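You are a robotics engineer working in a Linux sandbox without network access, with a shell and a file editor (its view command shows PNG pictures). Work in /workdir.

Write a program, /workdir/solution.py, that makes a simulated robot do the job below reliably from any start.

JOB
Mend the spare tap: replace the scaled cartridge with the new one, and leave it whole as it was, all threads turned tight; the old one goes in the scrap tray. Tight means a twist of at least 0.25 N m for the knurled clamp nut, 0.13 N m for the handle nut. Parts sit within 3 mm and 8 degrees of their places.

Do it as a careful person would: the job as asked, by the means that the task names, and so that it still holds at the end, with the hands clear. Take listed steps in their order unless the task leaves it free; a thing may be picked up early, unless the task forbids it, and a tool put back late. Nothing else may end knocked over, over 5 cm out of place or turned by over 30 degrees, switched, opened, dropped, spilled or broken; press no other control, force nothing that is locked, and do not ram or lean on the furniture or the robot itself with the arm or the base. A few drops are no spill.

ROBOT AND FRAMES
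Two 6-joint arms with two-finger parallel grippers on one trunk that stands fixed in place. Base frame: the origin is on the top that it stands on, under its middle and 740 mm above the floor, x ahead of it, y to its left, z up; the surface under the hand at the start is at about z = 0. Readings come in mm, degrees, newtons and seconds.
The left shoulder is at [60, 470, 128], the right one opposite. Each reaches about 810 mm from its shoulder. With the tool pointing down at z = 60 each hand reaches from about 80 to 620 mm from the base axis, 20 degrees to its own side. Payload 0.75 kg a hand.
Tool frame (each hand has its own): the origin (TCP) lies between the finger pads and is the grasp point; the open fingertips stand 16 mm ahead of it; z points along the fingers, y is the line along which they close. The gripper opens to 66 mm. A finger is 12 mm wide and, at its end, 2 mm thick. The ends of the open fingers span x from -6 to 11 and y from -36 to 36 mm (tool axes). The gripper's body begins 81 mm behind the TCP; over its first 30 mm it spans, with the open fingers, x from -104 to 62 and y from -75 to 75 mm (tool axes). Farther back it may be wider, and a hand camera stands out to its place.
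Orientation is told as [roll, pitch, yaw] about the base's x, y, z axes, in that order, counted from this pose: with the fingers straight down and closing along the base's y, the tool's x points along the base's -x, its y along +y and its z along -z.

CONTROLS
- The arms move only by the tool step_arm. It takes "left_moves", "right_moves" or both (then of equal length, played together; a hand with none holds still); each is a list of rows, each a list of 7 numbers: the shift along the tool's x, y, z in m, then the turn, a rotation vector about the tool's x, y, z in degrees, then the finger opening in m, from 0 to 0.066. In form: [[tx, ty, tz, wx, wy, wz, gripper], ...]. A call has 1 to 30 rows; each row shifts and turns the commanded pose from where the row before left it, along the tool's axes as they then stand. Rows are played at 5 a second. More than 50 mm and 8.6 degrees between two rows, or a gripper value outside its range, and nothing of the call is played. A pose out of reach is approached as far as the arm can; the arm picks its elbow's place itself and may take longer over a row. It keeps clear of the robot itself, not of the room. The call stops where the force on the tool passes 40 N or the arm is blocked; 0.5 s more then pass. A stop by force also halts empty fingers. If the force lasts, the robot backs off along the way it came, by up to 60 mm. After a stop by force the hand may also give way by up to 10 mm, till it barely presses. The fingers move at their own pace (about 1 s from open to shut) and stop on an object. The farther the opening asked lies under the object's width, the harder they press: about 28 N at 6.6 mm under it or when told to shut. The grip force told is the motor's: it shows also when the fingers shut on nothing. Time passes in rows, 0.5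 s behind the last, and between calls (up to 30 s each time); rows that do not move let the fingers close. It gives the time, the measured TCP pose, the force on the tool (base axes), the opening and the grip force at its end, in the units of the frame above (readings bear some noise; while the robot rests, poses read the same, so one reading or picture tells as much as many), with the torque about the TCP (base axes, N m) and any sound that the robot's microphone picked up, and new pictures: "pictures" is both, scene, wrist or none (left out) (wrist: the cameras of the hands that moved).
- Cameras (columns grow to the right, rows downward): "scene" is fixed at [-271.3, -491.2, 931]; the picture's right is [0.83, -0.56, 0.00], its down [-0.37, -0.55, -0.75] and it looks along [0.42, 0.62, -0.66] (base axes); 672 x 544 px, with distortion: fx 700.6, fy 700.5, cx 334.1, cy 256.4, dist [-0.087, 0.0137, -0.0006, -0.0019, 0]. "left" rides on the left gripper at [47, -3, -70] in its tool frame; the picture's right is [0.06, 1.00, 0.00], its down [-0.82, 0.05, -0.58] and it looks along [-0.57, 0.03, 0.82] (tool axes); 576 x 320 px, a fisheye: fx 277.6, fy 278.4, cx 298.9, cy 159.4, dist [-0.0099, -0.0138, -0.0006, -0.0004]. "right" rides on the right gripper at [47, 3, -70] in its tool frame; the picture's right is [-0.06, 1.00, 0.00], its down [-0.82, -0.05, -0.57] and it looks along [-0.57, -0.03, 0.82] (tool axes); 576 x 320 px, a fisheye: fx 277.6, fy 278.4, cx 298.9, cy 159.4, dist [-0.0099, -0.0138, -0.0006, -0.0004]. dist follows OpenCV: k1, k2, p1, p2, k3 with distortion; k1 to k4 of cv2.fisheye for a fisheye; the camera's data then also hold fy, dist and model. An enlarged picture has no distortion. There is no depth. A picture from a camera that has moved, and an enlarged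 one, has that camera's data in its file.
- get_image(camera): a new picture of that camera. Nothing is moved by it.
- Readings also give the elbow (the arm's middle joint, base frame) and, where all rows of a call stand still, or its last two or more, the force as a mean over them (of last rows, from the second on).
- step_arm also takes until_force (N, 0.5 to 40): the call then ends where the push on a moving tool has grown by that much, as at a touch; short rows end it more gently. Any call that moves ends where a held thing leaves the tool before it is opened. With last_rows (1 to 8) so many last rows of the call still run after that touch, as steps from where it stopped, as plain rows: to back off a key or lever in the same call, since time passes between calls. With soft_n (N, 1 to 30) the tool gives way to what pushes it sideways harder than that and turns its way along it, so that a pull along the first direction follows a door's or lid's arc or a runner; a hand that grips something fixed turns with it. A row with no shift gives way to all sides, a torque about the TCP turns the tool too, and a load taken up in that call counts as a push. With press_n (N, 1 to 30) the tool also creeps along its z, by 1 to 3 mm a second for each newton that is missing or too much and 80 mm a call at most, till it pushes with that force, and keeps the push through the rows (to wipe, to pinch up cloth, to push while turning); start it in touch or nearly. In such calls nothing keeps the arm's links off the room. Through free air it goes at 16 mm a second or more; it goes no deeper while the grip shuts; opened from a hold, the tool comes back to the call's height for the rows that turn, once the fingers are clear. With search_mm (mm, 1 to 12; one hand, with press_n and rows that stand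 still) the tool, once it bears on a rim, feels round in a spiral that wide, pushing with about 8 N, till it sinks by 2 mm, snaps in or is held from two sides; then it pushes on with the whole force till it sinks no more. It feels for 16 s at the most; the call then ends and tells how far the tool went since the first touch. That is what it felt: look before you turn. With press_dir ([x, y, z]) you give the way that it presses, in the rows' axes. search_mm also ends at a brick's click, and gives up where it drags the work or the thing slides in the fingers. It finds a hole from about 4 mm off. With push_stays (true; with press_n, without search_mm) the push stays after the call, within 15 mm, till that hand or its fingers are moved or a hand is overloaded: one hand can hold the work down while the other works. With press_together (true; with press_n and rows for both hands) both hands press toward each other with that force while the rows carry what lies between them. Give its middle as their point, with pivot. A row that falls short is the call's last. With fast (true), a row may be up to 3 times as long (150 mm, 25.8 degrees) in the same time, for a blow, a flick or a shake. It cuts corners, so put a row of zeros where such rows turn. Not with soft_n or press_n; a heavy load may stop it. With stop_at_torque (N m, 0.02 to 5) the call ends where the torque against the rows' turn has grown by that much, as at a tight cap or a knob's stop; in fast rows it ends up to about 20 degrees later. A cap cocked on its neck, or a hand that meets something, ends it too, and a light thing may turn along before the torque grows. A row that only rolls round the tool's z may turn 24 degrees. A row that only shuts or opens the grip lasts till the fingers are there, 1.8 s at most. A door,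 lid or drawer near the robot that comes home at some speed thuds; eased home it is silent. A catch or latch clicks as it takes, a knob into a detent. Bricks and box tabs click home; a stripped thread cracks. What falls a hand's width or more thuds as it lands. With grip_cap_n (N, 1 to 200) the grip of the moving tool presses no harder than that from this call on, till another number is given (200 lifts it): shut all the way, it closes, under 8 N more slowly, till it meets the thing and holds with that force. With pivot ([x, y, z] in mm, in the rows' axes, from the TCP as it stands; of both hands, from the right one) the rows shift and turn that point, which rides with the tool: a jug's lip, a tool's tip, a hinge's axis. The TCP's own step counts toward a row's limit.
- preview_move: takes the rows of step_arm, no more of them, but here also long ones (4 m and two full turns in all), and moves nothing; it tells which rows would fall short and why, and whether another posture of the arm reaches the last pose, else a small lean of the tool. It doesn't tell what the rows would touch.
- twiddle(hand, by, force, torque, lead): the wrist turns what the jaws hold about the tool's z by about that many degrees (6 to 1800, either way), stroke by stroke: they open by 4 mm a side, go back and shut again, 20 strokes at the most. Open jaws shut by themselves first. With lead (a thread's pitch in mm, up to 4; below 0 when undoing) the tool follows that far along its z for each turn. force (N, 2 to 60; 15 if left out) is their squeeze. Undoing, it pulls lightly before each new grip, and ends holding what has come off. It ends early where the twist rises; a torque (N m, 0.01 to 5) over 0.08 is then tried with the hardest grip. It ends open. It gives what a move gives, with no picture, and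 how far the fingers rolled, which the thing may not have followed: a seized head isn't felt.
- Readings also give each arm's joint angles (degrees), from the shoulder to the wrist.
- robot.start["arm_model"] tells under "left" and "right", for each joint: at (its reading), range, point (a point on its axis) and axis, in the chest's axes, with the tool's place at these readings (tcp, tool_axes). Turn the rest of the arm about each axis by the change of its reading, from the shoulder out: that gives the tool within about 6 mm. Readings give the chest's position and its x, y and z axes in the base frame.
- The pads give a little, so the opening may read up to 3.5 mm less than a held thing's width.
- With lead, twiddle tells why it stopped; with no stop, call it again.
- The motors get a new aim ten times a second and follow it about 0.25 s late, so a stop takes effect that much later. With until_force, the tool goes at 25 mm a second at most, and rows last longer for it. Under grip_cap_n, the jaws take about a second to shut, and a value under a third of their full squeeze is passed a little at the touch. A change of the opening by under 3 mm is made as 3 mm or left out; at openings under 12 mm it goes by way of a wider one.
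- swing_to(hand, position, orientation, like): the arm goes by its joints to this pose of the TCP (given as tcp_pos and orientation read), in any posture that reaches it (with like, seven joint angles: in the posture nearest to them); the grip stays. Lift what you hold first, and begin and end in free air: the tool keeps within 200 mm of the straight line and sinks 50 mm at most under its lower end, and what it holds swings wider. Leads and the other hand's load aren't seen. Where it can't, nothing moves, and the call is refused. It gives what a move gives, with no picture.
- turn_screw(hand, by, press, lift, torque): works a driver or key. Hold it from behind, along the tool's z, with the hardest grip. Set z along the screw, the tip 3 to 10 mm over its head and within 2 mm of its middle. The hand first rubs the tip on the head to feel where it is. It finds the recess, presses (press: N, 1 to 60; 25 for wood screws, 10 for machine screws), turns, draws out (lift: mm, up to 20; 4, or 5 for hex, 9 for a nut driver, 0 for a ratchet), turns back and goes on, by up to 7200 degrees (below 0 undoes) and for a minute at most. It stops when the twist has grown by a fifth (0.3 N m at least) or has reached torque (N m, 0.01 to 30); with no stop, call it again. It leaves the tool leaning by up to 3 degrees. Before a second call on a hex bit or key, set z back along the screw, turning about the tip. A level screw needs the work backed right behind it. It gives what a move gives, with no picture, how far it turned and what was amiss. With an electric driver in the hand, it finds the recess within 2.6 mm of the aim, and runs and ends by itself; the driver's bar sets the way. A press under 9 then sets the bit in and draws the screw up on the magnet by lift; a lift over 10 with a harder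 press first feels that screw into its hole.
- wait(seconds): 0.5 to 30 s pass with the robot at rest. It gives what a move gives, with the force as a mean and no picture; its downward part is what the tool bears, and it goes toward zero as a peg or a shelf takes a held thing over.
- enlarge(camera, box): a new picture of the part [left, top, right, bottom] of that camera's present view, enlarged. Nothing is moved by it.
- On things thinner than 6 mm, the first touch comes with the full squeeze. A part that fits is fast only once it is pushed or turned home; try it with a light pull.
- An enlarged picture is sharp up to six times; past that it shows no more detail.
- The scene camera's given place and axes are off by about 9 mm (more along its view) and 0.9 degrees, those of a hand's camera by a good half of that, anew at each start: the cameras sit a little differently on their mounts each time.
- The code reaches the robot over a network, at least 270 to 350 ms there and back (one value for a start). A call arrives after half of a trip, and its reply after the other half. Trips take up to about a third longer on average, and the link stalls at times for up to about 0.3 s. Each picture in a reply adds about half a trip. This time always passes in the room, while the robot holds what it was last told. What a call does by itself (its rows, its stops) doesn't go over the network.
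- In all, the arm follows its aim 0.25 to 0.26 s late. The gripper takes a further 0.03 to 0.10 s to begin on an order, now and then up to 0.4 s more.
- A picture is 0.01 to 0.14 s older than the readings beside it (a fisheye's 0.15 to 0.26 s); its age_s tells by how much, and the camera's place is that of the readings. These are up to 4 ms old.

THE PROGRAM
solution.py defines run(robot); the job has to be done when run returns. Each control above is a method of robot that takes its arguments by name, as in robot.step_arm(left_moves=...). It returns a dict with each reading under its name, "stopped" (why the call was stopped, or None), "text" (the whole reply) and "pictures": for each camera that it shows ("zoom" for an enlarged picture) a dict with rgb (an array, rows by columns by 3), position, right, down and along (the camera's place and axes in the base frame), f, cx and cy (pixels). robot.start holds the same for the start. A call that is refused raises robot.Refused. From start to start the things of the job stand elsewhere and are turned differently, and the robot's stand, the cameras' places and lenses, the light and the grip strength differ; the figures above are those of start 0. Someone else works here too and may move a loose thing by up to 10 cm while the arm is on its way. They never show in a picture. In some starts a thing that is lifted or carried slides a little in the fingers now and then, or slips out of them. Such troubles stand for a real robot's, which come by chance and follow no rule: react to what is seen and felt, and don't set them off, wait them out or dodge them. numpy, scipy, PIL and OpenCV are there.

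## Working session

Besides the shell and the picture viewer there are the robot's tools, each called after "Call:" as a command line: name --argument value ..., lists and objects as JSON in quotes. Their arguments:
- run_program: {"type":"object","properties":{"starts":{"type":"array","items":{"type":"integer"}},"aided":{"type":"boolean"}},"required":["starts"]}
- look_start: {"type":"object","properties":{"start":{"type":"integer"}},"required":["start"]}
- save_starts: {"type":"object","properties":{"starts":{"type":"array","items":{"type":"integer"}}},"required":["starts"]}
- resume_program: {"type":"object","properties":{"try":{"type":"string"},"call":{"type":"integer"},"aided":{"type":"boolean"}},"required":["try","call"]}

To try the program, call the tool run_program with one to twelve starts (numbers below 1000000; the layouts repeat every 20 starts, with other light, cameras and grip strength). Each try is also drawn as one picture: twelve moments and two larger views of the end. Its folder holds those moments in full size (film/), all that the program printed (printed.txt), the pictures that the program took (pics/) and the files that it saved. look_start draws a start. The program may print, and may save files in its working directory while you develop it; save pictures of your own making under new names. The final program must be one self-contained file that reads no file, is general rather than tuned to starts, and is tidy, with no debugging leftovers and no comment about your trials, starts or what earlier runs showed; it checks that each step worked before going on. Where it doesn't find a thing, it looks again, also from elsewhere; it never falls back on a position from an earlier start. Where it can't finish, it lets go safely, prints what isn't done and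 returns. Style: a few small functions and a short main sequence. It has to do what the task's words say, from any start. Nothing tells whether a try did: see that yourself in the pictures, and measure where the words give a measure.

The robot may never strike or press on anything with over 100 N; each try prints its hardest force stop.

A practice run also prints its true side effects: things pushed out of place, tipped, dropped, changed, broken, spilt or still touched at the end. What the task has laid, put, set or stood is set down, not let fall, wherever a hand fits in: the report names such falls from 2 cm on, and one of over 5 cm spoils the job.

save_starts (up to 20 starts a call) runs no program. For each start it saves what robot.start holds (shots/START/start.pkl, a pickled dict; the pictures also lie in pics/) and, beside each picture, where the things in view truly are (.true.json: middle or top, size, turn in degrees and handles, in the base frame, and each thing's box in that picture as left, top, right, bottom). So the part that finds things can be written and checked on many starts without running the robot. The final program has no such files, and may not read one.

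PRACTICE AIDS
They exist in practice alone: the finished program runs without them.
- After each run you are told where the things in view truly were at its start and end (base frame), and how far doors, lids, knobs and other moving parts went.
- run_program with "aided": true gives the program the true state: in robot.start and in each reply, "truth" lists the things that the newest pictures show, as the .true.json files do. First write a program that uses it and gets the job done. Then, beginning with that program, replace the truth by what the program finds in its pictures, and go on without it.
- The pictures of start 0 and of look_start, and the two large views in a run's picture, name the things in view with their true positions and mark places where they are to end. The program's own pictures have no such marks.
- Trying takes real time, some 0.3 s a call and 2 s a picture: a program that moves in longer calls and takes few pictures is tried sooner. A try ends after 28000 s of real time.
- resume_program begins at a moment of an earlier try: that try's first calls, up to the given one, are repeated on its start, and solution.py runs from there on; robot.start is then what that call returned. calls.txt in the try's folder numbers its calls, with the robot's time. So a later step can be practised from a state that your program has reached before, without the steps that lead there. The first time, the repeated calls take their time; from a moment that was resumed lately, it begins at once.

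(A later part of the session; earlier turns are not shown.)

```bash
cd /workdir; cat dev/c4_slab.py dev/c5_parts.py dev/c6_tap.py dev/c6a_room.py
```

```text
# ---------------------------------------------------------------- the granite slab as a calibration target

SLAB_TOP = 33.0
PLAN_STEP, PLAN_SIZE, PATCH = 0.5, 600, 14


class Slab:
    """The speckles of the tap's slab: they calibrate the arm and tell where the hand camera is."""

    def __init__(self, middle):
        self.corner = np.array(middle[:2]) - PLAN_STEP * PLAN_SIZE / 2
        self.height = SLAB_TOP
        self.patches = {}

    def grain(self, view):
        """A plan of the slab's level with even contrast, and where it shows speckles."""
        plan = view.plan(self.corner, (PLAN_SIZE, PLAN_SIZE), self.height, PLAN_STEP)
        grey = np.log(cv2.cvtColor(plan, cv2.COLOR_RGB2GRAY).astype(np.float32) + 15)
        detail = cv2.GaussianBlur(grey, (0, 0), 1) - cv2.GaussianBlur(grey, (0, 0), 5)
        busy = cv2.blur((abs(detail) > 0.035).astype(np.float32), (2 * PATCH + 1,) * 2)
        whole = cv2.erode(plan.max(axis=2), np.ones((2 * PATCH + 9,) * 2)) > 0
        return detail / np.sqrt(cv2.GaussianBlur(detail ** 2, (0, 0), 8) + 1e-3), (busy > 0.55) & whole

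    def middle(self, view):
        """The middle of the largest speckled patch in a view, or None."""
        count, _, stats, centres = cv2.connectedComponentsWithStats(self.grain(view)[1].astype(np.uint8))
        if count > 1 and stats[1:, 4].max() * PLAN_STEP ** 2 > 3000:
            return self.points(centres[1 + stats[1:, 4].argmax()])[0, :2]

    def cut(self, view, spacing):
        grain, speckled = self.grain(view)
        spots = range(60, PLAN_SIZE - 60, spacing)
        return {(x, y): grain[y - PATCH:y + PATCH + 1, x - PATCH:x + PATCH + 1] for x in spots for y in spots if speckled[y, x]}

    def points(self, cells):
        cells = np.array(cells, float).reshape(-1, 2)
        return np.c_[self.corner + PLAN_STEP * cells, np.full(len(cells), self.height)]

    @staticmethod
    def match(patches, grain, reach):
        """The cells of the patches that are found in a plan, where they are found, and how well."""
        cells, places, scores = [], [], []
        for (x, y), patch in patches.items():
            half = PATCH + reach
            score = cv2.matchTemplate(grain[y - half:y + half + 1, x - half:x + half + 1], patch, cv2.TM_CCOEFF_NORMED)
            row, column = np.unravel_index(score.argmax(), score.shape)
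            if score[row, column] > 0.72 and 0 < min(row, column) and max(row, column) < 2 * reach:
                peaks = score[row, column - 1:column + 2], score[row - 1:row + 2, column]
                fine = [(c - a) / (4 * b - 2 * a - 2 * c + 1e-9) for a, b, c in peaks]
                cells.append((x, y))
                places.append((x + column - reach + fine[0], y + row - reach + fine[1]))
                scores.append(score[row, column])
        return cells, places, scores

    def pairs(self, views, reach, spacing):
        grains = [self.grain(view)[0] for view in views]
        for i, view in enumerate(views):
            patches = self.cut(view, spacing)
            for k in range(i + 1, len(views)):
                cells, places, _ = self.match(patches, grains[k], reach)
                if len(cells) >= 8:
                    yield (i, view.sights(view.project(self.points(cells))),
                           k, views[k].sights(views[k].project(self.points(places))))

    def calibrate(self, arm, views):
        """Finds the joint offsets and the camera mount with which all views show the speckles in the same places."""
        mount, spread = arm.mount, np.r_[0.3, 0.3, 6, 6, 6, 3, 3, 0.7, 0.7, 5, np.tile([0.25] * 3 + [0.06] * 3, len(views))]
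        found = np.zeros(len(spread))

        def cameras(values):
            arm.offsets = np.r_[0, values[:5]]
            arm.mount = frame(*values[5:7], 0, *values[7:9]) @ mount
            self.height = SLAB_TOP + values[9]
            return [arm.pose_at(view.joints) @ arm.mount @ frame(*play) for view, play in zip(views, values[10:].reshape(-1, 6))]

        def misses(values):
            poses = cameras(values)
            return np.concatenate([(meet_level(poses[i], a, self.height) - meet_level(poses[k], b, self.height))[:, :2]
                                   for i, a, k, b in pairs])
        for reach, spacing, scales in ((44, 28, (10, 3, 1, 0.5)), (8, 14, (0.5, 0.2, 0.1))):
            pairs = list(self.pairs(views, reach, spacing))
            if len(pairs) < len(views):
                raise Trouble("too few views show the tap's slab")
            for scale in scales:
                miss = misses(found)
                trust = np.repeat(1 / (1 + (norm(miss, axis=1) / scale) ** 2) ** 2, 2) / max(scale, 0.2) ** 2
                slopes = np.array([(misses(found + step) - miss).ravel() / 0.01 for step in 0.01 * np.eye(len(found))]).T
                found = found - np.linalg.solve(slopes.T @ (trust[:, None] * slopes) + np.diag(spread ** -2.0),
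                                                slopes.T @ (trust * miss.ravel()) + found / spread ** 2)
            for view, pose in zip(views, cameras(found)):
                view.pose = pose
        if np.median(norm(misses(found), axis=1)) > 0.25:
            raise Trouble("the arm could not be calibrated")
        self.keep(views)

    def keep(self, views):
        """Keeps, for each cell, the patch that the other views confirm best."""
        grains, best = [self.grain(view)[0] for view in views], {}
        for i, view in enumerate(views):
            patches, support = self.cut(view, 12), {}
            for grain in grains[:i] + grains[i + 1:]:
                for cell, _, score in zip(*self.match(patches, grain, 2)):
                    support[cell] = support.get(cell, 0) + (score - 0.7) ** 2
            for cell, score in support.items():
                if score > best.get(cell, 0.03):
                    best[cell], self.patches[cell] = score, patches[cell]

    def locate(self, picture, guess):
        """The pose of a picture's camera as the speckles tell it, or None."""
        view = View(picture, guess)
        for reach in (24, 4):
            cells, places, _ = self.match(self.patches, self.grain(view)[0], reach)
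            if len(cells) < 25:
                return None
            points, pixels, guess = self.points(cells), view.project(self.points(places)), view.pose
            fit = least_squares(lambda step: (view.project(points, guess @ frame(*step)) - pixels).ravel(),
                                np.zeros(6), loss="soft_l1", f_scale=0.1)
            view.pose = guess @ frame(*fit.x)
        return view.pose if np.median(abs(fit.fun)) < 0.3 else None



# ---------------------------------------------------------------- the parts of the tap

class Part(Shape):
    """A part, with its origin under its foot.

    seat and mouth: how high the foot is on the tap when home, and when it first meets its guide.
    tips and yaw: how far above the foot, and from which side, the fingertips take it to fit it.
    spot: where its middle waits, and its yaw there, in the tap's frame.
    thread: its pitch, its length and the twist that makes it tight.
    tilts: the turns about x and y with which it can rest on the table, upright first.
    brinks: such turns from which it tips, when let go, into a rest that is nearer to upright.
    juts: blocks round what stands out beyond the barrel that is grasped.
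    pose is where it was last known to be, and held its pose in the tool's frame while it is in the fingers.
    """

    def __init__(self, name, shape, seat, mouth, tips, spot, yaw=90, thread=None, tilts=((0, 0), (0, 90), (0, 180)), brinks=(), juts=()):
        super().__init__(*shape)
        self.name, self.seat, self.mouth, self.tips, self.spot, self.thread = name, seat, mouth, tips, spot, thread
        self.width = self.girth = 2 * max(radius for radius, foot, top in self.barrels if foot < tips < top)
        self.loose = thread[1] if thread else 0
        self.grasp = hanging(0, 0, tips + TIPS, yaw)
        self.juts, self.blocks = list(juts), [((0, 0, 0), (0, 0, self.height), self.radius), *juts]
        self.points = np.concatenate([self.round(np.array([0, 0, 900])), circle(self.radius, 0), *map(polyline, self.key)])[:, 0]
        self.middle = frame(*(self.points.min(axis=0) + self.points.max(axis=0)) / 2)
        self.rests, self.brinks = ([self.lying(*tilt) for tilt in group] for group in (tilts, brinks))
        self.pose = self.held = None

    def lying(self, rx, ry):
        """The pose, so turned, in which the part touches the table with its middle over the origin."""
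        pose = frame(rx=rx) @ frame(ry=ry) @ inv(self.middle)
        return raised(pose, -apply(pose, self.points)[:, 2].min())

    def span(self, grasp):
        """How wide the part is between the fingers: they take its barrel or its two faces."""
        return self.height if abs(grasp[2, 1]) > 0.5 else self.girth

    def leaning(self, yaw, pitch):
        """A grasp with the fingers leaning from the part's axis toward the bearing yaw."""
        return hanging(0, 0, self.tips + 3, yaw, pitch) @ frame(x=-3 * abs(np.sin(np.radians(pitch))), z=3 - TIPS)

    def by_faces(self):
        """The grasps across the two faces, for a part that has to be tipped up."""
        return [frame(z=self.height / 2, ry=side) @ hanging(0, 0, 0, yaw, pitch) @ frame(z=-5 - TIPS)
                for side in (90, -90) for yaw in (90, -90) for pitch in (0, 25, -25) if self.brinks]


def bar(half_width, near, far, z):
    return [(-half_width, near, z), (-half_width, far, z), (half_width, far, z), (half_width, near, z)]


def square(half_width, near, far, z):
    return bar(half_width, near, far, z) + [(-half_width, near, z)]


LUG = [bar(3.4, 15, 19, 31.1)] + [[(x, 19, 21), (x, 19, 31.1)] for x in (-3.4, 3.4)]
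STEM = [square(4.2, -4.2, 4.2, 68.7)] + [[(x, y, 49.4), (x, y, 68.7)] for x in (-4.2, 4.2) for y in (-4.2, 4.2)]
CARTRIDGE = [(14.8, 1.2, 31.1), (10.4, 31.1, 47.4), (2.5, 68.7, 80.8)], [(9, 49.4), (1.4, 82)], LUG + STEM
HANDLE_NUT = Part("handle nut", ([(10.8, 0, 10.9), (10.55, 10.9, 15.9)], [(8.6, 18), (2.5, 0)]), 165.3, 174, 6.5, (12, 290, -90),
                  thread=(1.0, 3.2, 0.13))
HANDLE = Part("handle", ([(17, 0, 21)], [(16, 22), (2.7, 22)], [bar(7.7, 19, 82, 19)]), 143.3, 160.7, 7, (63, 230, -145),
              tilts=((-8, 0), (-6, 90), (-6, -90), (-1, 180)), juts=[((-7.7, 17, 9), (7.7, 84, 21), 0)],
              brinks=((-3, 36), (-3, -36), (40, 100), (40, -100)))
DOME = Part("dome cover", ([(27.25, 0, 47.7)], [(23.75, 51.2), (11.8, 51.2), (25, 0)]), 92, 128, 26, (48, 330, -90))
RING = Part("stop ring", ([(16.9, 0, 10.3)], [(11.1, 10.3), (11.1, 0)]), 127.4, 141, 3.5, (-18, 246, -90), tilts=[(0, 0)])
CLAMP_NUT = Part("clamp nut", ([(23.7, 0, 20.3)], [(22.7, 21.3), (11, 21.3), (20.3, 0)]), 106.2, 124, 9, (-18, 330, -90),
                 thread=(1.5, 5.1, 0.25))
OLD, NEW = (Part(name, CARTRIDGE, 92, 117, 35.5, (-130, 0, 0), yaw=-90, tilts=((0, 0), (0, 90)),
                 juts=[((0, 0, 0), (0, 0, 31), 14.8)])
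            for name in ("old cartridge", "new cartridge"))
COVERS = (HANDLE_NUT, HANDLE, DOME, RING, CLAMP_NUT)
PARTS = (*COVERS, OLD, NEW)
WHOLE_TAP = Shape([(27.25, 92, 139.7), (17, 143.3, 164.3), (10.8, 165.3, 181.2)], [(23.75, 143.2), (16, 165.3), (8.6, 183.3)],
                  [bar(7.7, 19, 82, 162.3)])
TAP_ON_SLAB = Shape(WHOLE_TAP.barrels, WHOLE_TAP.rims, WHOLE_TAP.key + [square(70, -80, 120, SLAB_TOP)])


# ---------------------------------------------------------------- finding the tap

FINGER = ([(12.42, 11.46, -5), (8.29, 1.94, 16)], [(8.29, -0.11, 16), (-1.65, -0.11, 16), (-12.56, 2.96, -15)])


def overlooking(place, height, yaw):
    """The tool pose from which the hand camera has a free view of a place on the table."""
    return hanging(*place - direction(yaw) * (0.33 * height - 22), height, yaw)


def look_down(arm, place):
    arm.travel(arm.within_reach(overlooking(place, 270, arm.outward(frame(*place)))), 270)
    return arm.look()


def fit_mount(arm):
    """Corrects the camera's mount by the outline of the open fingers; tells whether that worked."""
    view = arm.zoom([175, 55, 435, 315])
    view.pose = arm.mount
    finger = np.concatenate([polyline(chain) for chain in FINGER]) + [0, arm.width / 2, 0]
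    fingers, share = fit_outline([view], lambda _: np.concatenate([finger, finger * [1, -1, 1]]), np.eye(4), np.eye(4),
                                 [10, 10, 10, 0, 0, 0], [4, 4, 4, 0.3, 0.3, 0.6])
    if share > 0.6:
        arm.mount = inv(fingers) @ arm.mount
    return share > 0.6


def find_slab(arm):
    for place in ((280, 220), (280, 400), (280, 40), (430, 220), (130, 150)):
        middle = Slab(place).middle(look_down(arm, np.array(place, float)))
        if middle is not None:
            return Slab(middle).middle(look_down(arm, middle))


def circle_round(arm, middle):
    """Views of a place from many sides, heights and leans."""
    for yaw, height, pitch in ((0, 290, 0), (50, 245, -12), (100, 285, 8), (75, 240, 0), (20, 240, 10),
                               (-20, 250, -15), (-60, 290, -5), (-100, 245, 0), (-130, 270, -12)):
        back = 40 + np.tan(np.radians(pitch)) * (height - 60)
        arm.move(arm.within_reach(hanging(*middle - direction(yaw) * back, height, yaw, pitch)), rest=2)
        yield arm.look()


class Tap:
    """The tap's pose: the origin on the table under its axis, y along the spout. Its slab keeps it up to date.

    survey holds views of the table round it as it was at first, tray the place of the scrap tray,
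    and strays the spots where something unknown was felt.
    """

    def __init__(self, arm):
        self.arm, self.drift, self.survey, self.tray, self.strays = arm, np.eye(4), [], None, []
        middle = find_slab(arm)
        if middle is None:
            raise Trouble("the tap was not found")
        if not fit_mount(arm):
            raise Trouble("the fingers were not seen")
        self.slab, views = Slab(middle), list(circle_round(arm, middle))
        self.slab.calibrate(arm, views)
        guess = frame(*middle)
        self.on_slab, _ = TAP_ON_SLAB.fit(views, guess, guess @ frame(z=140), [70, 70, 0, 0, 0, 180], [5, 5, 1, 0.1, 0.1, 5])
        views = [self.close_up(yaw) for yaw in (-90, 0, 90)]
        self.on_slab, share = WHOLE_TAP.fit(views, self.on_slab, self.on_slab @ frame(z=140), [2, 2, 0, 0, 0, 0],
                                            [3, 3, 1, 0.02, 0.02, 0.05])
        if share < 0.35:
            raise Trouble("the tap was not recognised")

    @property
    def pose(self):
        return self.drift @ self.on_slab

    def bears(self, part):
        """Tells whether a part is known to be on the tap's axis."""
        return part.held is None and part.pose is not None and norm(part.pose[:2, 3] - self.pose[:2, 3]) < 25

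    def off_slab(self, points):
        """How far points lie outside the slab's rim in the plan; below 0 inside."""
        return (abs(apply(inv(self.pose), points)[..., :2] - [0, 20]) - [70, 100]).max(axis=-1)

    def close_up(self, yaw):
        self.arm.move(self.pose @ hanging(0, 0, 225, yaw), rest=2)
        self.sight()
        view = self.arm.zoom_on(apply(self.pose, np.concatenate([circle(28, 110), circle(30, 183)])))
        view.pose = inv(self.drift) @ view.pose
        return view

    def sight(self):
        """Takes the tap's pose anew from where the hand is."""
        view = self.arm.look()
        camera = self.slab.locate(view.lens, inv(self.drift) @ view.pose)
        if camera is None:
            raise Trouble("the tap's slab is not where it was")
        self.drift = view.pose @ inv(camera)
        return self.pose


# ---------------------------------------------------------------- room for the hand

# A block is two corners of a box and a radius that is added round it in the plan.
FIXTURES = (((-900, -900, -90), (900, 900, 0), 0), ((-70, -80, 0), (70, 120, SLAB_TOP), 0),      # table, slab
            ((0, 0, 0), (0, 0, 117), 25), ((0, 0, 0), (0, 150, 105), 11),                        # body, spout
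            ((-900, 420, 0), (900, 900, 900), 0))                                                # side wall
MAST = (((0, 0, 0), (0, 0, 150), 55), ((0, 0, 0), (0, 0, 900), 35))
TRAY, STRAY = ((0, 0, 0), (0, 0, 22), 70), ((0, 0, 0), (0, 0, 20), 15)
SPARE_SPOTS = [(-130, 0), (-130, 65), (-115, -65), (-60, -150), (0, -150), (60, -160)]
SLACK = 14.0
SHORT = frame(z=-50)
ALL_ROUND = range(0, 360, 15)


def hand_points(width):
    """Points on the fingers, shut on this width and open round it, and on the gripper's body, camera and wrist."""
    fingers = [(3 + x * (5 + 0.3 * back), side * (width / 2 + out), TIPS - back) for back in (0, 7, 15, 25, 40, 65)
               for x in (-1, 0, 1) for side in (-1, 1) for out in (0, SLACK / 2 + 2 + 0.45 * back)]
    grids = (np.mgrid[-104:62:9j, -75:75:8j, -130:-81:2j], np.mgrid[30:62:2j, -20:20:3j, -80:-60:2j],
             np.mgrid[-40:40:3j, -40:40:3j, -260:-170:3j])
    return np.concatenate([fingers] + [grid.reshape(3, -1).T for grid in grids])


def obstacles(tap, but):
    """Poses and blocks of all that is known to stand near, but for one part; the table comes first."""
    things = [(tap.pose, FIXTURES), (np.eye(4), MAST), (tap.tray, [TRAY]), *((pose, [STRAY]) for pose in tap.strays),
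              *((part.pose, part.blocks) for part in PARTS if part is not but)]
    return [(pose, block) for pose, blocks in things if pose is not None for block in blocks]


def gaps(points, blocks):
    """How far each point is from the nearest block."""
    def gap(local, low, high, radius):
        out = local - local.clip(low, high)
        return np.hypot(np.maximum(norm(out[:, :2], axis=1) - radius, 0), out[:, 2])
    return np.min([gap(apply(inv(pose), points), *block) for pose, block in blocks], axis=0)


def room(tap, part, pose, grasp):
    """The hand's room at a grasp of a part with this pose, from 0 to 2.5; under 1 is too little."""
    tool, points = pose @ grasp, hand_points(part.span(grasp))
    if tool[2, 2] > -0.55 or abs(tool[2, 1]) > (0.8 if part.brinks else 0.17):
        return 0.0
    blocks = obstacles(tap, part) + [(pose, block) for block in part.juts]
    x, _, z = apply(inv(tap.pose) @ tool, points).T
    toward_leaflet = (x - 0.58 * z).max() - 100
    return min(2.5, 2.5 - toward_leaflet / 55, (gaps(apply(tool, points), blocks) / (2.3 - 0.08 * points[:, 2])).min())


def usable(arm, tap, part, ways):
    """Those of these pairs (a pose of the part, a grasp) that the hand can take, the roomiest and most upright first."""
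    scored = [(room(tap, part, pose, grasp), pose, grasp) for pose, grasp in ways]
    for space, pose, grasp in sorted(scored, key=lambda way: round(lean(way[1] @ way[2]) / 60 - way[0], 1)):
        if space >= 1 and all(arm.reaches(tool) for tool in (pose @ grasp, pose @ grasp @ SHORT, raised(pose, 40) @ grasp)):
            yield pose, grasp


def place_for(arm, tap, part, grasp, rest):
    """A pose in which a part can be rested from this grasp: upright on its own spot, else on a spare one, else None."""
    for x, y, *yaw in [part.spot] * (rest is part.rests[0]) + SPARE_SPOTS:
        poses = [tap.pose @ frame(x, y, rz=turn) @ rest for turn in yaw or ALL_ROUND]
        for pose, _ in usable(arm, tap, part, [(pose, grasp) for pose in poses if gaps(apply(pose, part.points), obstacles(tap, part)[1:]).min() > 12]):
            return pose


def turned(part, grasp, turns):
    """The pairs (pose, grasp) in which a grasp is turned about the part's axis; a round part has no yaw of its own."""
    return [(part.pose, frame(rz=turn) @ grasp) if part.key else (part.pose @ frame(rz=turn), grasp) for turn in turns]


def way_up(arm, tap, part, wanted):
    """A pose and grasp for taking a resting part; if the wanted grasp is barred, also a better pose to set it down in."""
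    for turns in () if wanted is None else ([0], (15, -15) if part in (HANDLE, NEW) else ALL_ROUND):
        for pose, grasp in usable(arm, tap, part, turned(part, wanted, turns)):
            return pose, grasp, None
    pitches = (0, 15, -15, 25, -25, 35, -35, 50, -40, 70, -70, 90, -90, 140, -130, 180)
    ways = [way for pitch in pitches for way in turned(part, part.leaning(0, pitch), ALL_ROUND)]
    ways = list(usable(arm, tap, part, ways + [(part.pose, grasp) for grasp in part.by_faces()]))
    for rest, (pose, grasp) in itertools.product([part.rests[0], *part.brinks, *part.rests[1:]], ways):
        place = place_for(arm, tap, part, grasp, rest) if (rest @ grasp)[2, 2] < -0.55 else None
        if place is not None:
            return pose, grasp, place
    raise Trouble(f"the {part.name} lies where the hand cannot take it")
```

```bash
cd /workdir; cat dev/c7_hand.py
```

```text
# ---------------------------------------------------------------- handling a part

CARRY = 225.0
PINCH = frame(z=TIPS - 3)
STROKE = 320.0


def picture_of(arm, part, pose):
    return arm.zoom_on(apply(pose, part.points), margin=22)


def holds(arm, part):
    return arm.opening == 0 and abs(arm.width + 1 - part.width) < 2.5


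def check_hold(arm, part):
    if not holds(arm, part):
        raise Trouble(f"the {part.name} is not in the fingers")


def close_on(arm, part, pose, grasp):
    """Takes a part that has this pose, with the tool at grasp in the part's frame."""
    arm.settle(pose @ grasp, PINCH)
    part.held, part.width = inv(grasp), part.span(grasp)
    arm.grip(0)
    check_hold(arm, part)


def inspect(arm, part):
    """Measures how the part lies in the fingers; tells whether it has slid."""
    check_hold(arm, part)
    guess = arm.pose @ part.held
    views = [picture_of(arm, part, guess)]
    for spans in ([6, 0, 12, 0, 9, 10], [10, 0, 18, 0, 35, 45]):
        pose, share = part.fit(views, guess, arm.pose @ PINCH, spans, [3, 0.3, 3, 0.5, 5, 5])
        if share > 0.45:
            break
    if share < 0.35:
        raise Trouble(f"the {part.name} was not recognised in the fingers")
    part.held = inv(arm.pose) @ pose
    return norm(difference(pose, guess) / [0.6, 0.6, 1.5, 2, 2, 4]) > 1


def loosen(arm):
    """Pulls lightly at what the fingers hold; tells whether it came along."""
    arm.anchor()
    start = arm.planned
    for height in np.arange(1.3, 16, 1.3):
        arm.glide(raised(start, height))
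        if arm.force[2] < -14:
            break
        if arm.pose[2, 3] > start[2, 3] + 3:
            return True
    arm.glide(start)
    return False


def sink(arm, point, z, push=10.0):
    """Lowers a point of the tool in short steps till something bears the push or snaps; gives its height above z."""
    while True:
        gap = (arm.pose @ point)[2, 3] - z
        lag = arm.pose[2, 3] - arm.planned[2, 3]
        if arm.force[2] > push or lag > 22 or gap < -4 or "snap" in arm.reply["text"]:
            return gap
        arm.glide(raised(arm.planned, -2.0 if gap > 3 else -1.2))


def release(arm, part):
    if part.held is not None:
        part.pose, part.held = arm.pose @ part.held, None
    arm.grip(part.width + SLACK)


def let_go(arm, part):
    """Takes the load off a part that stands, and opens the fingers."""
    arm.glide(raised(arm.planned, np.clip((arm.force[2] - 5) / 6, 0, 5)))
    release(arm, part)


def withdraw(arm, distance):
    arm.move(arm.within_reach(arm.pose @ frame(z=-distance)), 10)
    arm.grip(OPEN)


def set_down(arm, tap, part, pose):
    """Rests the held part on the table or in the tray."""
    arm.travel(raised(pose, 30) @ inv(part.held), CARRY)
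    inspect(arm, part)
    arm.settle(raised(pose, 8) @ inv(part.held), part.held, within=1.5)
    if sink(arm, part.held, pose[2, 3]) > 2:
        inspect(arm, part)
    if (arm.pose @ part.held)[2, 3] > pose[2, 3] + 4:
        tap.strays.append(pose)
        raise Trouble(f"the {part.name} could not be set down")
    let_go(arm, part)
    withdraw(arm, 50)


def park(arm, tap, part):
    """Sets the held part down on a free spot, upright if the grasp allows it."""
    for rest in part.rests:
        pose = place_for(arm, tap, part, inv(part.held), rest)
        if pose is not None:
            return set_down(arm, tap, part, pose)
    raise Trouble(f"there is no free spot for the {part.name}")


# ---------------------------------------------------------------- work on the tap

def seen_on_tap(arm, tap, part):
    """The pose of a part on the tap's axis, seated or not, or None if it isn't there."""
    arm.travel(tap.pose @ hanging(0, 0, 215, 90), CARRY)
    play = (part.mouth - part.seat) / 2
    guess = tap.sight() @ frame(z=part.seat + play)
    pose, share = part.fit([picture_of(arm, part, guess)], guess, guess, [1, 1, play + 3, 0, 0, 30], [1, 1, 4, 1, 1, 3])
    return pose if share > (0.6 if part in (DOME, CLAMP_NUT) else 0.45) else None


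def above_seat(tap, part):
    return (inv(tap.pose) @ part.pose)[2, 3] - part.seat


def take_off(arm, tap, part, grasp):
    """Takes a part off the tap, unscrewing it if it is a nut."""
    height = part.seat + above_seat(tap, part)
    arm.travel(tap.pose @ hanging(0, 0, min(height + part.tips + 60, CARRY), heading(grasp)), CARRY)
    if part.thread:
        unscrew(arm, tap, part)
    else:
        pose = tap.sight() @ frame(z=height, rz=heading(inv(tap.pose) @ part.pose))
        if lean(grasp) > 5:
            arm.move(arm.within_reach(raised(pose, 45) @ grasp))
        close_on(arm, part, pose, grasp)
        if not loosen(arm):
            raise Trouble(f"the {part.name} does not come off")
    arm.move(raised(arm.pose, min(30, CARRY - arm.pose[2, 3])), 6)
    arm.move(arm.within_reach(raised(arm.pose, CARRY - arm.pose[2, 3])), 6)
    check_hold(arm, part)


def begin_stroke(arm, tap, nut, height, turn):
    """Takes a nut that is so high above its seat, with the wrist free to turn it by a stroke, anticlockwise if turn is 1."""
    yaw = arm.outward(tap.pose) - turn * STROKE / 2
    arm.roll(-turn * STROKE / 2 - arm.joints[5] - arm.offsets[5])
    close_on(arm, nut, tap.sight() @ frame(z=nut.seat + height, rz=yaw - heading(tap.pose @ nut.grasp)), nut.grasp)


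def unscrew(arm, tap, nut):
    pitch, length, _ = nut.thread
    rise, start = pitch * STROKE / 360, above_seat(tap, nut)
    for height in start + rise * np.arange(9):
        begin_stroke(arm, tap, nut, min(height, max(start, length)), 1)
        arm.roll(STROKE, rise)
        if height + rise > length and loosen(arm):
            return
        release(arm, nut)
    raise Trouble(f"the {nut.name} does not come off")


def align(arm, tap, part, z, within):
    """Holds the part over the tap's axis with its foot at z, anew if it has slid in the fingers meanwhile."""
    for _ in range(3):
        arm.settle(tap.sight() @ frame(z=z) @ inv(part.held), part.held, within, pace=6)
        if not inspect(arm, part):
            return


def put_on(arm, tap, part):
    """Lowers the held part into its place on the tap; a nut comes to rest on its thread."""
    over = 126 if part is NEW else 180
    arm.travel(tap.pose @ frame(z=over + 8) @ inv(part.held), CARRY)
    inspect(arm, part)
    if part.mouth + 10 < over:
        align(arm, tap, part, over, 0.8)
    align(arm, tap, part, part.mouth + 2, 0.4)
    rest = tap.pose[2, 3] + part.seat + part.loose
    for radius in (1, 1.5, 2, 2.5, 3, 3):
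        sink(arm, part.held, rest)
        inspect(arm, part)
        if (arm.pose @ part.held)[2, 3] < rest + 2.5:
            return let_go(arm, part)
        arm.stir(radius)
    raise Trouble(f"the {part.name} does not go on")


def press_home(arm, tap, part):
    """Presses on a part's top with the fingertips till it snaps in."""
    top, tips = part.seat + part.height, frame(x=3.3, z=TIPS)
    withdraw(arm, top + 25 - arm.pose[2, 3])
    arm.grip(34)
    arm.settle(tap.sight() @ hanging(0, 0, top + 5, 90) @ inv(tips), tips, 0.8)
    sink(arm, tips, tap.pose[2, 3] + top, 30)


def screw_on(arm, tap, nut, free_strokes):
    """Runs a nut down its thread, after the free strokes in ever shorter steps as the twist grows, till it is well past tight."""
    pitch, length, tight = nut.thread
    turned = twist = firm = 0
    for end in STROKE * np.arange(1, 7):
        begin_stroke(arm, tap, nut, max(0, length - pitch * turned / 360), -1)
        arm.glide(raised(arm.planned, -1.0))
        while turned < end and firm < 8 and twist < 1.5 * tight + 0.08:
            step = min(end - turned, STROKE if end <= free_strokes * STROKE else np.interp(twist, [0.08, 0.2], [15, 2]))
            arm.roll(-step, -pitch * step / 360)
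            turned, twist = turned + step, arm.moment[2]
            firm += twist > tight + 0.06
        release(arm, nut)
        if firm == 8 or twist >= 1.5 * tight + 0.08:
            return
    raise Trouble(f"the {nut.name} does not come tight")
```

```bash
cd /workdir; cat dev/c8_table.py dev/c9_job.py
```

```text
# ---------------------------------------------------------------- finding things on the table

TRAY_FLOOR, TRAY_RIM = 4.0, 22.0
NEAR_MAST = 170.0
COLUMN = np.concatenate([circle(24, SLAB_TOP), circle(28, 140), circle(17, 183)])[:, 0]
SPOUT = np.mgrid[-11:11:2j, 0:150:2j, 75:105:2j].reshape(3, -1).T
LOOKOUTS = ((-50, -20, 330, -90, 12), (-50, -20, 330, -90, 32), (-80, 40, 280, -90, 0), (-20, -100, 280, -130, 10),
            (-110, -60, 300, -50, 15), (-90, 0, 280, 0, -10), (-70, 100, 280, 90, 0), (-20, 290, 280, 0, 0),
            (70, 150, 280, -90, 0), (50, 0, 280, -90, 0))


def look_round(arm, tap):
    for lookout in LOOKOUTS:
        arm.travel(arm.within_reach(tap.pose @ hanging(*lookout)), CARRY)
        yield arm.look()


def red(view):
    colours = cv2.cvtColor(cv2.GaussianBlur(view.rgb, (0, 0), 0.7), cv2.COLOR_RGB2HSV_FULL).astype(float)
    return np.uint8((abs(wrap(colours[..., 0] * 360 / 256 - 2)) < 12) & (colours[..., 1] > 90) & (colours[..., 2] > 25))


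def blue(view):
    return np.uint8((tones(view)[..., 2:] > tones(view)[..., :2] + [0.12, 0.08]).all(axis=2))


def changed(tap, view, before):
    """Where the wood, the tray or the slab looks unlike an earlier view from nearly the same pose; soft shadows don't count."""
    pixels = np.indices(view.rgb.shape[1::-1]).T
    ground = view.on_level(pixels.reshape(-1, 2), 15).reshape(*pixels.shape[:2], 3)
    then, near = sample(tones(before), before.project(ground)), np.ones((3, 3))
    now, was = (image @ np.float32([[0.8, 0.8, 0.8], [6, 0, -6], [10, -10, 0]]).T for image in (tones(view), then))
    unlike = np.maximum(now - cv2.dilate(was, near), cv2.erode(was, near) - now).max(axis=2) > 1
    reddish = cv2.erode(np.uint8((then[..., 0] > then[..., 2] + 0.3) & (then[..., 0] > 3.9)), near) > 0
    return np.uint8(unlike & (tap.off_slab(ground) < np.where(reddish, 280, 10)))


def without(view, mask, things):
    """A mask, cleared of the silhouettes of things, each given by its points."""
    hidden = np.zeros_like(mask)
    for points in things:
        if apply(inv(view.pose), points)[:, 2].min() > 0:
            cv2.fillConvexPoly(hidden, cv2.convexHull(view.project(points).astype(np.int32)), 1)
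    return mask * (cv2.dilate(hidden, np.ones((7, 7))) == 0)


def patches(view, mask, z):
    """The hulls, on the level z, of the patches of a mask."""
    mask = cv2.morphologyEx(mask, cv2.MORPH_CLOSE, np.ones((5, 5)))
    lines = [line[:, 0] for line in cv2.findContours(mask, cv2.RETR_EXTERNAL, cv2.CHAIN_APPROX_NONE)[0] if len(line) > 8]
    return [cv2.convexHull(view.on_level(line, z)[:, :2].astype(np.float32))[:, 0] for line in lines]


def small_things(view, mask):
    """The places of a mask's patches that are near and about as large as a part."""
    places = [frame(*(hull.min(axis=0) + hull.max(axis=0)) / 2) for hull in patches(view, mask, 18) if 200 < cv2.contourArea(hull) < 9000]
    sights = [apply(inv(view.pose), place[:3, 3]) for place in places]
    return [place for place, sight in zip(places, sights) if norm(sight) < 600 and norm(sight[:2]) < sight[2]]


def tray_place(view):
    """The place in the scrap tray that lies farthest from its rim, or None."""
    for rim in patches(view, red(view), TRAY_RIM):
        if 5000 < cv2.contourArea(rim) < 17000:
            places = rim.mean(axis=0) + np.mgrid[-40:41:2, -40:41:2].reshape(2, -1).T
            depth = np.array([cv2.pointPolygonTest(rim, tuple(place), True) for place in places])
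            if depth.max() > 34:
                return frame(*places[depth > depth.max() - 2].mean(axis=0), TRAY_FLOOR)


def find_tray(arm, tap):
    for view in look_round(arm, tap):
        tap.tray = tray_place(view)
        if tap.tray is not None:
            return
    raise Trouble("the scrap tray was not found")


def survey(arm, tap):
    """Looks at the table all round the tap, and notes the parts, the tray and the new cartridge."""
    for part in (*COVERS, OLD):
        part.pose = tap.pose @ frame(z=part.seat)
    for view in look_round(arm, tap):
        tap.survey.append(view)
        if tap.tray is None:
            tap.tray = tray_place(view)
        if NEW.pose is None:
            fits = [NEW.fit([picture_of(arm, NEW, place)], place, place, [20, 20, 0, 0, 0, 180], [5, 5, 1, 0.1, 0.1, 5])
                    for place in small_things(view, blue(view))]
            NEW.pose = max([(None, 0.45), *fits], key=lambda fit: fit[1])[0]


def views_of(arm, tap, place):
    """Wide and enlarged views of a place from two sides, on which the tap does not hide it."""
    toward = bearing(tap.pose[:2, 3] - place[:2, 3])
    tools = [overlooking(place[:2, 3], CARRY, toward + turn) for turn in (60, -60, 0, 120, -120, 180)]
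    for tool in [tool for tool in tools if room(tap, DOME, tool, np.eye(4)) >= 1 and arm.reaches(tool)][:2]:
        arm.travel(tool, CARRY)
        yield arm.look(), arm.zoom_on(apply(place, circle(65, 15)), margin=0)


def recognise(tap, part, place, wide, close):
    """The resting pose near a place that fits these views of a part best, and its share on edges."""
    off = tap.off_slab(place[:3, 3])
    levels = [0] * bool(off > -15) + [SLAB_TOP] * bool(off < 15)
    outline, fits = part.whole if part is HANDLE else part.round, []
    for level, rest in itertools.product(levels, part.rests):
        turns = part is HANDLE or lean(rest) > 45
        for yaw in range(0, 360 if turns else 1, 45):
            about = raised(place, level + 12)
            pose, _ = fit_outline(wide, outline, raised(place, level) @ frame(rz=yaw) @ rest, about,
                                  [24, 24, 0, 0, 0, 22 * turns], [3, 3, 0.1, 0.1, 0.1, 5 * turns + 0.01], count=2)
            about = frame(*(pose @ part.middle)[:3, 3])
            fits.append(fit_outline(close, outline, pose, about, [2, 2, 0, 0, 0, 0], [3, 3, 1.5, 2, 2, 5 * turns + 0.01], count=1))
    pose, share = max(fits, key=lambda fit: fit[1])
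    return part.fit(close, pose, frame(*(pose @ part.middle)[:3, 3]), [0, 0, 0, 0, 0, 45], [1] * 6) if part in (OLD, NEW) else (pose, share)


def suspects(arm, tap, part, last):
    """Places where a lost part may lie: its last one, then those where the table has changed since the survey."""
    tried = [tap.pose[:2, 3], last]
    if norm(last - tap.pose[:2, 3]) > 45:
        yield frame(*last)
    known = [apply(other.pose, other.points) for other in PARTS if other is not part and other.pose is not None]
    known += [apply(tap.pose, points) for points in (COLUMN, SPOUT, HANDLE.points + [0, 0, HANDLE.seat])]
    for before in sorted(tap.survey, key=lambda view: norm(view.on_level([(288, 70)], 0)[0, :2] - last)):
        arm.travel(arm.pose_at(before.joints), CARRY)
        view = arm.look()
        mask = changed(tap, view, before) | blue(view) * (part is NEW)
        for place in sorted(small_things(view, without(view, mask, known)), key=lambda place: norm(place[:2, 3] - last)):
            if norm(tried - place[:2, 3], axis=1).min() > 12:
                tried.append(place[:2, 3])
                yield place


def search(arm, tap, part):
    """The pose of a part that has fallen or been moved: on the tap, or anywhere round it. Speckles make a fit less sure."""
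    last, best = (tap.pose if part.pose is None else part.pose @ part.middle)[:2, 3], (None, 0.42)
    pose = seen_on_tap(arm, tap, part) if part.pose is not None and norm(last - tap.pose[:2, 3]) < 100 else None
    if pose is not None:
        return pose
    for place in suspects(arm, tap, part, last):
        views = list(views_of(arm, tap, place))
        pose, share = recognise(tap, part, place, *zip(*views)) if views else (None, 0)
        if share > (0.6 if tap.off_slab(place[:3, 3]) < 40 else 0.45):
            return pose
        best = max(best, (pose, share), key=lambda fit: fit[1])
    if best[0] is None:
        raise Trouble(f"the {part.name} was not found")
    return best[0]


# ---------------------------------------------------------------- taking a part from the table

def hover(arm, part, pose, grasp):
    """Holds the open hand short of a grasp and measures the part anew; gives the view."""
    arm.travel(pose @ grasp @ SHORT, CARRY)
    view = picture_of(arm, part, pose)
    for span in (6, 20):
        found, share = part.fit([view], pose, frame(*(pose @ part.middle)[:3, 3]), [span, span, 0, 0, 0, 45], [3, 3, 1, 1, 1, 5])
        if share > 0.45:
            part.pose = found
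            return view
    raise Trouble(f"the {part.name} is not where it was")


def lug_side(view, pose):
    """The quarter turn at which a cartridge's lug shows blue beside its body, or None."""
    mask = np.float32(blue(view))
    body = view.project(apply(pose, np.r_[circle(16, 0), circle(16, 31.1)][:, 0]))
    cv2.fillConvexPoly(mask, cv2.convexHull(body.astype(np.int32)), 0)
    lug = np.mgrid[-2:3:2, 17:19, 23:32:2].reshape(3, 1, -1).T
    shares = {turn: sample(mask, view.project(apply(pose @ frame(rz=turn), lug))).mean() for turn in (0, 90, 180, 270)}
    return max(shares, key=shares.get) if max(shares.values()) > 0.3 else None


def find_lug(arm, tap, part):
    """Looks at a standing cartridge from several sides till its lug shows; tells whether it did."""
    for turn in (90, 0, -90, 180, 45, -45):
        for pose, grasp in usable(arm, tap, part, turned(part, part.grasp, [turn])):
            quarter = lug_side(hover(arm, part, pose, grasp), part.pose)
            if quarter is not None:
                part.pose = part.pose @ frame(rz=quarter)
                return True
    return False


def approach(arm, tap, part, wanted):
    """Brings the hand short of a grasp of a resting part; gives the grasp, and the pose to set the part down in or None."""
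    if part is NEW and (norm(part.pose[:2, 3]) < NEAR_MAST or not find_lug(arm, tap, part)):
        wanted = None
    for _ in range(4):
        pose, grasp, place = way_up(arm, tap, part, wanted)
        hover(arm, part, pose, grasp)
        if abs(difference(part.pose, pose)).max() < 6:
            return grasp, place
    raise Trouble(f"the {part.name} does not lie still")


def pick_up(arm, tap, part, wanted):
    """Takes a part from the table by the wanted grasp; if it lies badly for that, it is first set down better."""
    if part.pose is None:
        part.pose = search(arm, tap, part)
    for _ in range(7):
        grasp, place = approach(arm, tap, part, wanted)
        arm.grip(part.span(grasp) + SLACK)
        arm.move(part.pose @ grasp @ SHORT)
        close_on(arm, part, part.pose, grasp)
        arm.move(raised(arm.pose, 30), 8)
        check_hold(arm, part)
        if place is None:
            return
        set_down(arm, tap, part, place)
        if place[2, 2] < 0.95:
            part.pose = search(arm, tap, part)
    raise Trouble(f"the {part.name} could not be taken")


# ---------------------------------------------------------------- the job

def remove(arm, tap, part):
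    """Takes a part off the tap and stands it on the table."""
    if tap.bears(part):
        take_off(arm, tap, part, part.grasp)
        park(arm, tap, part)


def scrap(arm, tap, part):
    """Takes the old cartridge out and stands it in the scrap tray, leaning the hand the more the farther that is."""
    def standing():
        return tap.tray @ frame(rz=arm.outward(tap.tray) - heading(inv(part.held)))
    if tap.tray is None:
        find_tray(arm, tap)
    if norm((part.pose @ part.middle - tap.tray)[:2, 3]) < 35:
        return
    pitch = np.clip((norm(tap.tray[:2, 3] - arm.shoulder) - 520) / 3.5, 20, 45)
    (take_off if tap.bears(part) else pick_up)(arm, tap, part, part.leaning(-60, pitch))
    short = frame(*-(3.5 * pitch - 10) * direction(arm.outward(tap.tray)), 100)
    arm.travel(arm.within_reach(short @ standing() @ inv(part.held)), CARRY)
    tap.tray = tray_place(arm.look())
    if tap.tray is None:
        raise Trouble("the scrap tray is not where it was")
    set_down(arm, tap, part, standing())


def refit(arm, tap, part):
    """Puts a part on the tap, makes it fast and checks that it is home."""
    if tap.bears(part) and above_seat(tap, part) > part.loose + 3:
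        remove(arm, tap, part)
    fresh = not tap.bears(part)
    if fresh:
        pick_up(arm, tap, part, part.grasp)
        put_on(arm, tap, part)
    if part.thread:
        screw_on(arm, tap, part, 3 if fresh else 0)
    if part is DOME:
        press_home(arm, tap, part)
    withdraw(arm, 215 - arm.pose[2, 3])
    pose = seen_on_tap(arm, tap, part)
    if pose is not None:
        part.pose = pose
    if pose is None or above_seat(tap, part) > 3:
        raise Trouble(f"the {part.name} is not home")


def empty_hand(arm, tap, part):
    """Raises the hand after a mishap. A part that it holds and that comes along is parked; tells whether it was."""
    kept = holds(arm, part) and loosen(arm)
    if not kept:
        release(arm, part)
    arm.move(arm.within_reach(raised(arm.pose, max(0, CARRY - arm.pose[2, 3]))), 8)
    if kept:
        park(arm, tap, part)
    arm.grip(OPEN)
    return kept


def attempt(step, arm, tap, part):
    """Does a step; after a mishap it finds the part again and starts the step anew. Tells whether it got done."""
    for tries in range(6):
        try:
            if tries and not empty_hand(arm, tap, part):
                part.pose = search(arm, tap, part)
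            step(arm, tap, part)
            return True
        except (Trouble, arm.robot.Refused) as trouble:
            print(f"Mishap: {trouble}.")
    return False


def find_tap(arm):
    """Finds the tap, calibrates the arm on it and surveys the table; gives the tap or None."""
    for _ in range(3):
        try:
            tap = Tap(arm)
            survey(arm, tap)
            return tap
        except (Trouble, arm.robot.Refused) as trouble:
            print(f"Mishap: {trouble}.")


def run(robot):
    steps = [(remove, part) for part in COVERS] + [(scrap, OLD)] + [(refit, part) for part in (NEW, *COVERS[::-1])]
    arm = Arm(robot)
    tap = find_tap(arm)
    while tap and steps and attempt(steps[0][0], arm, tap, steps[0][1]):
        steps.pop(0)
    if tap and steps:
        with contextlib.suppress(Trouble, robot.Refused):
            empty_hand(arm, tap, steps[0][1])
    print("Not done: " + ", ".join(f"{step.__name__} the {part.name}" for step, part in steps) + "." if steps else "Done.")
```

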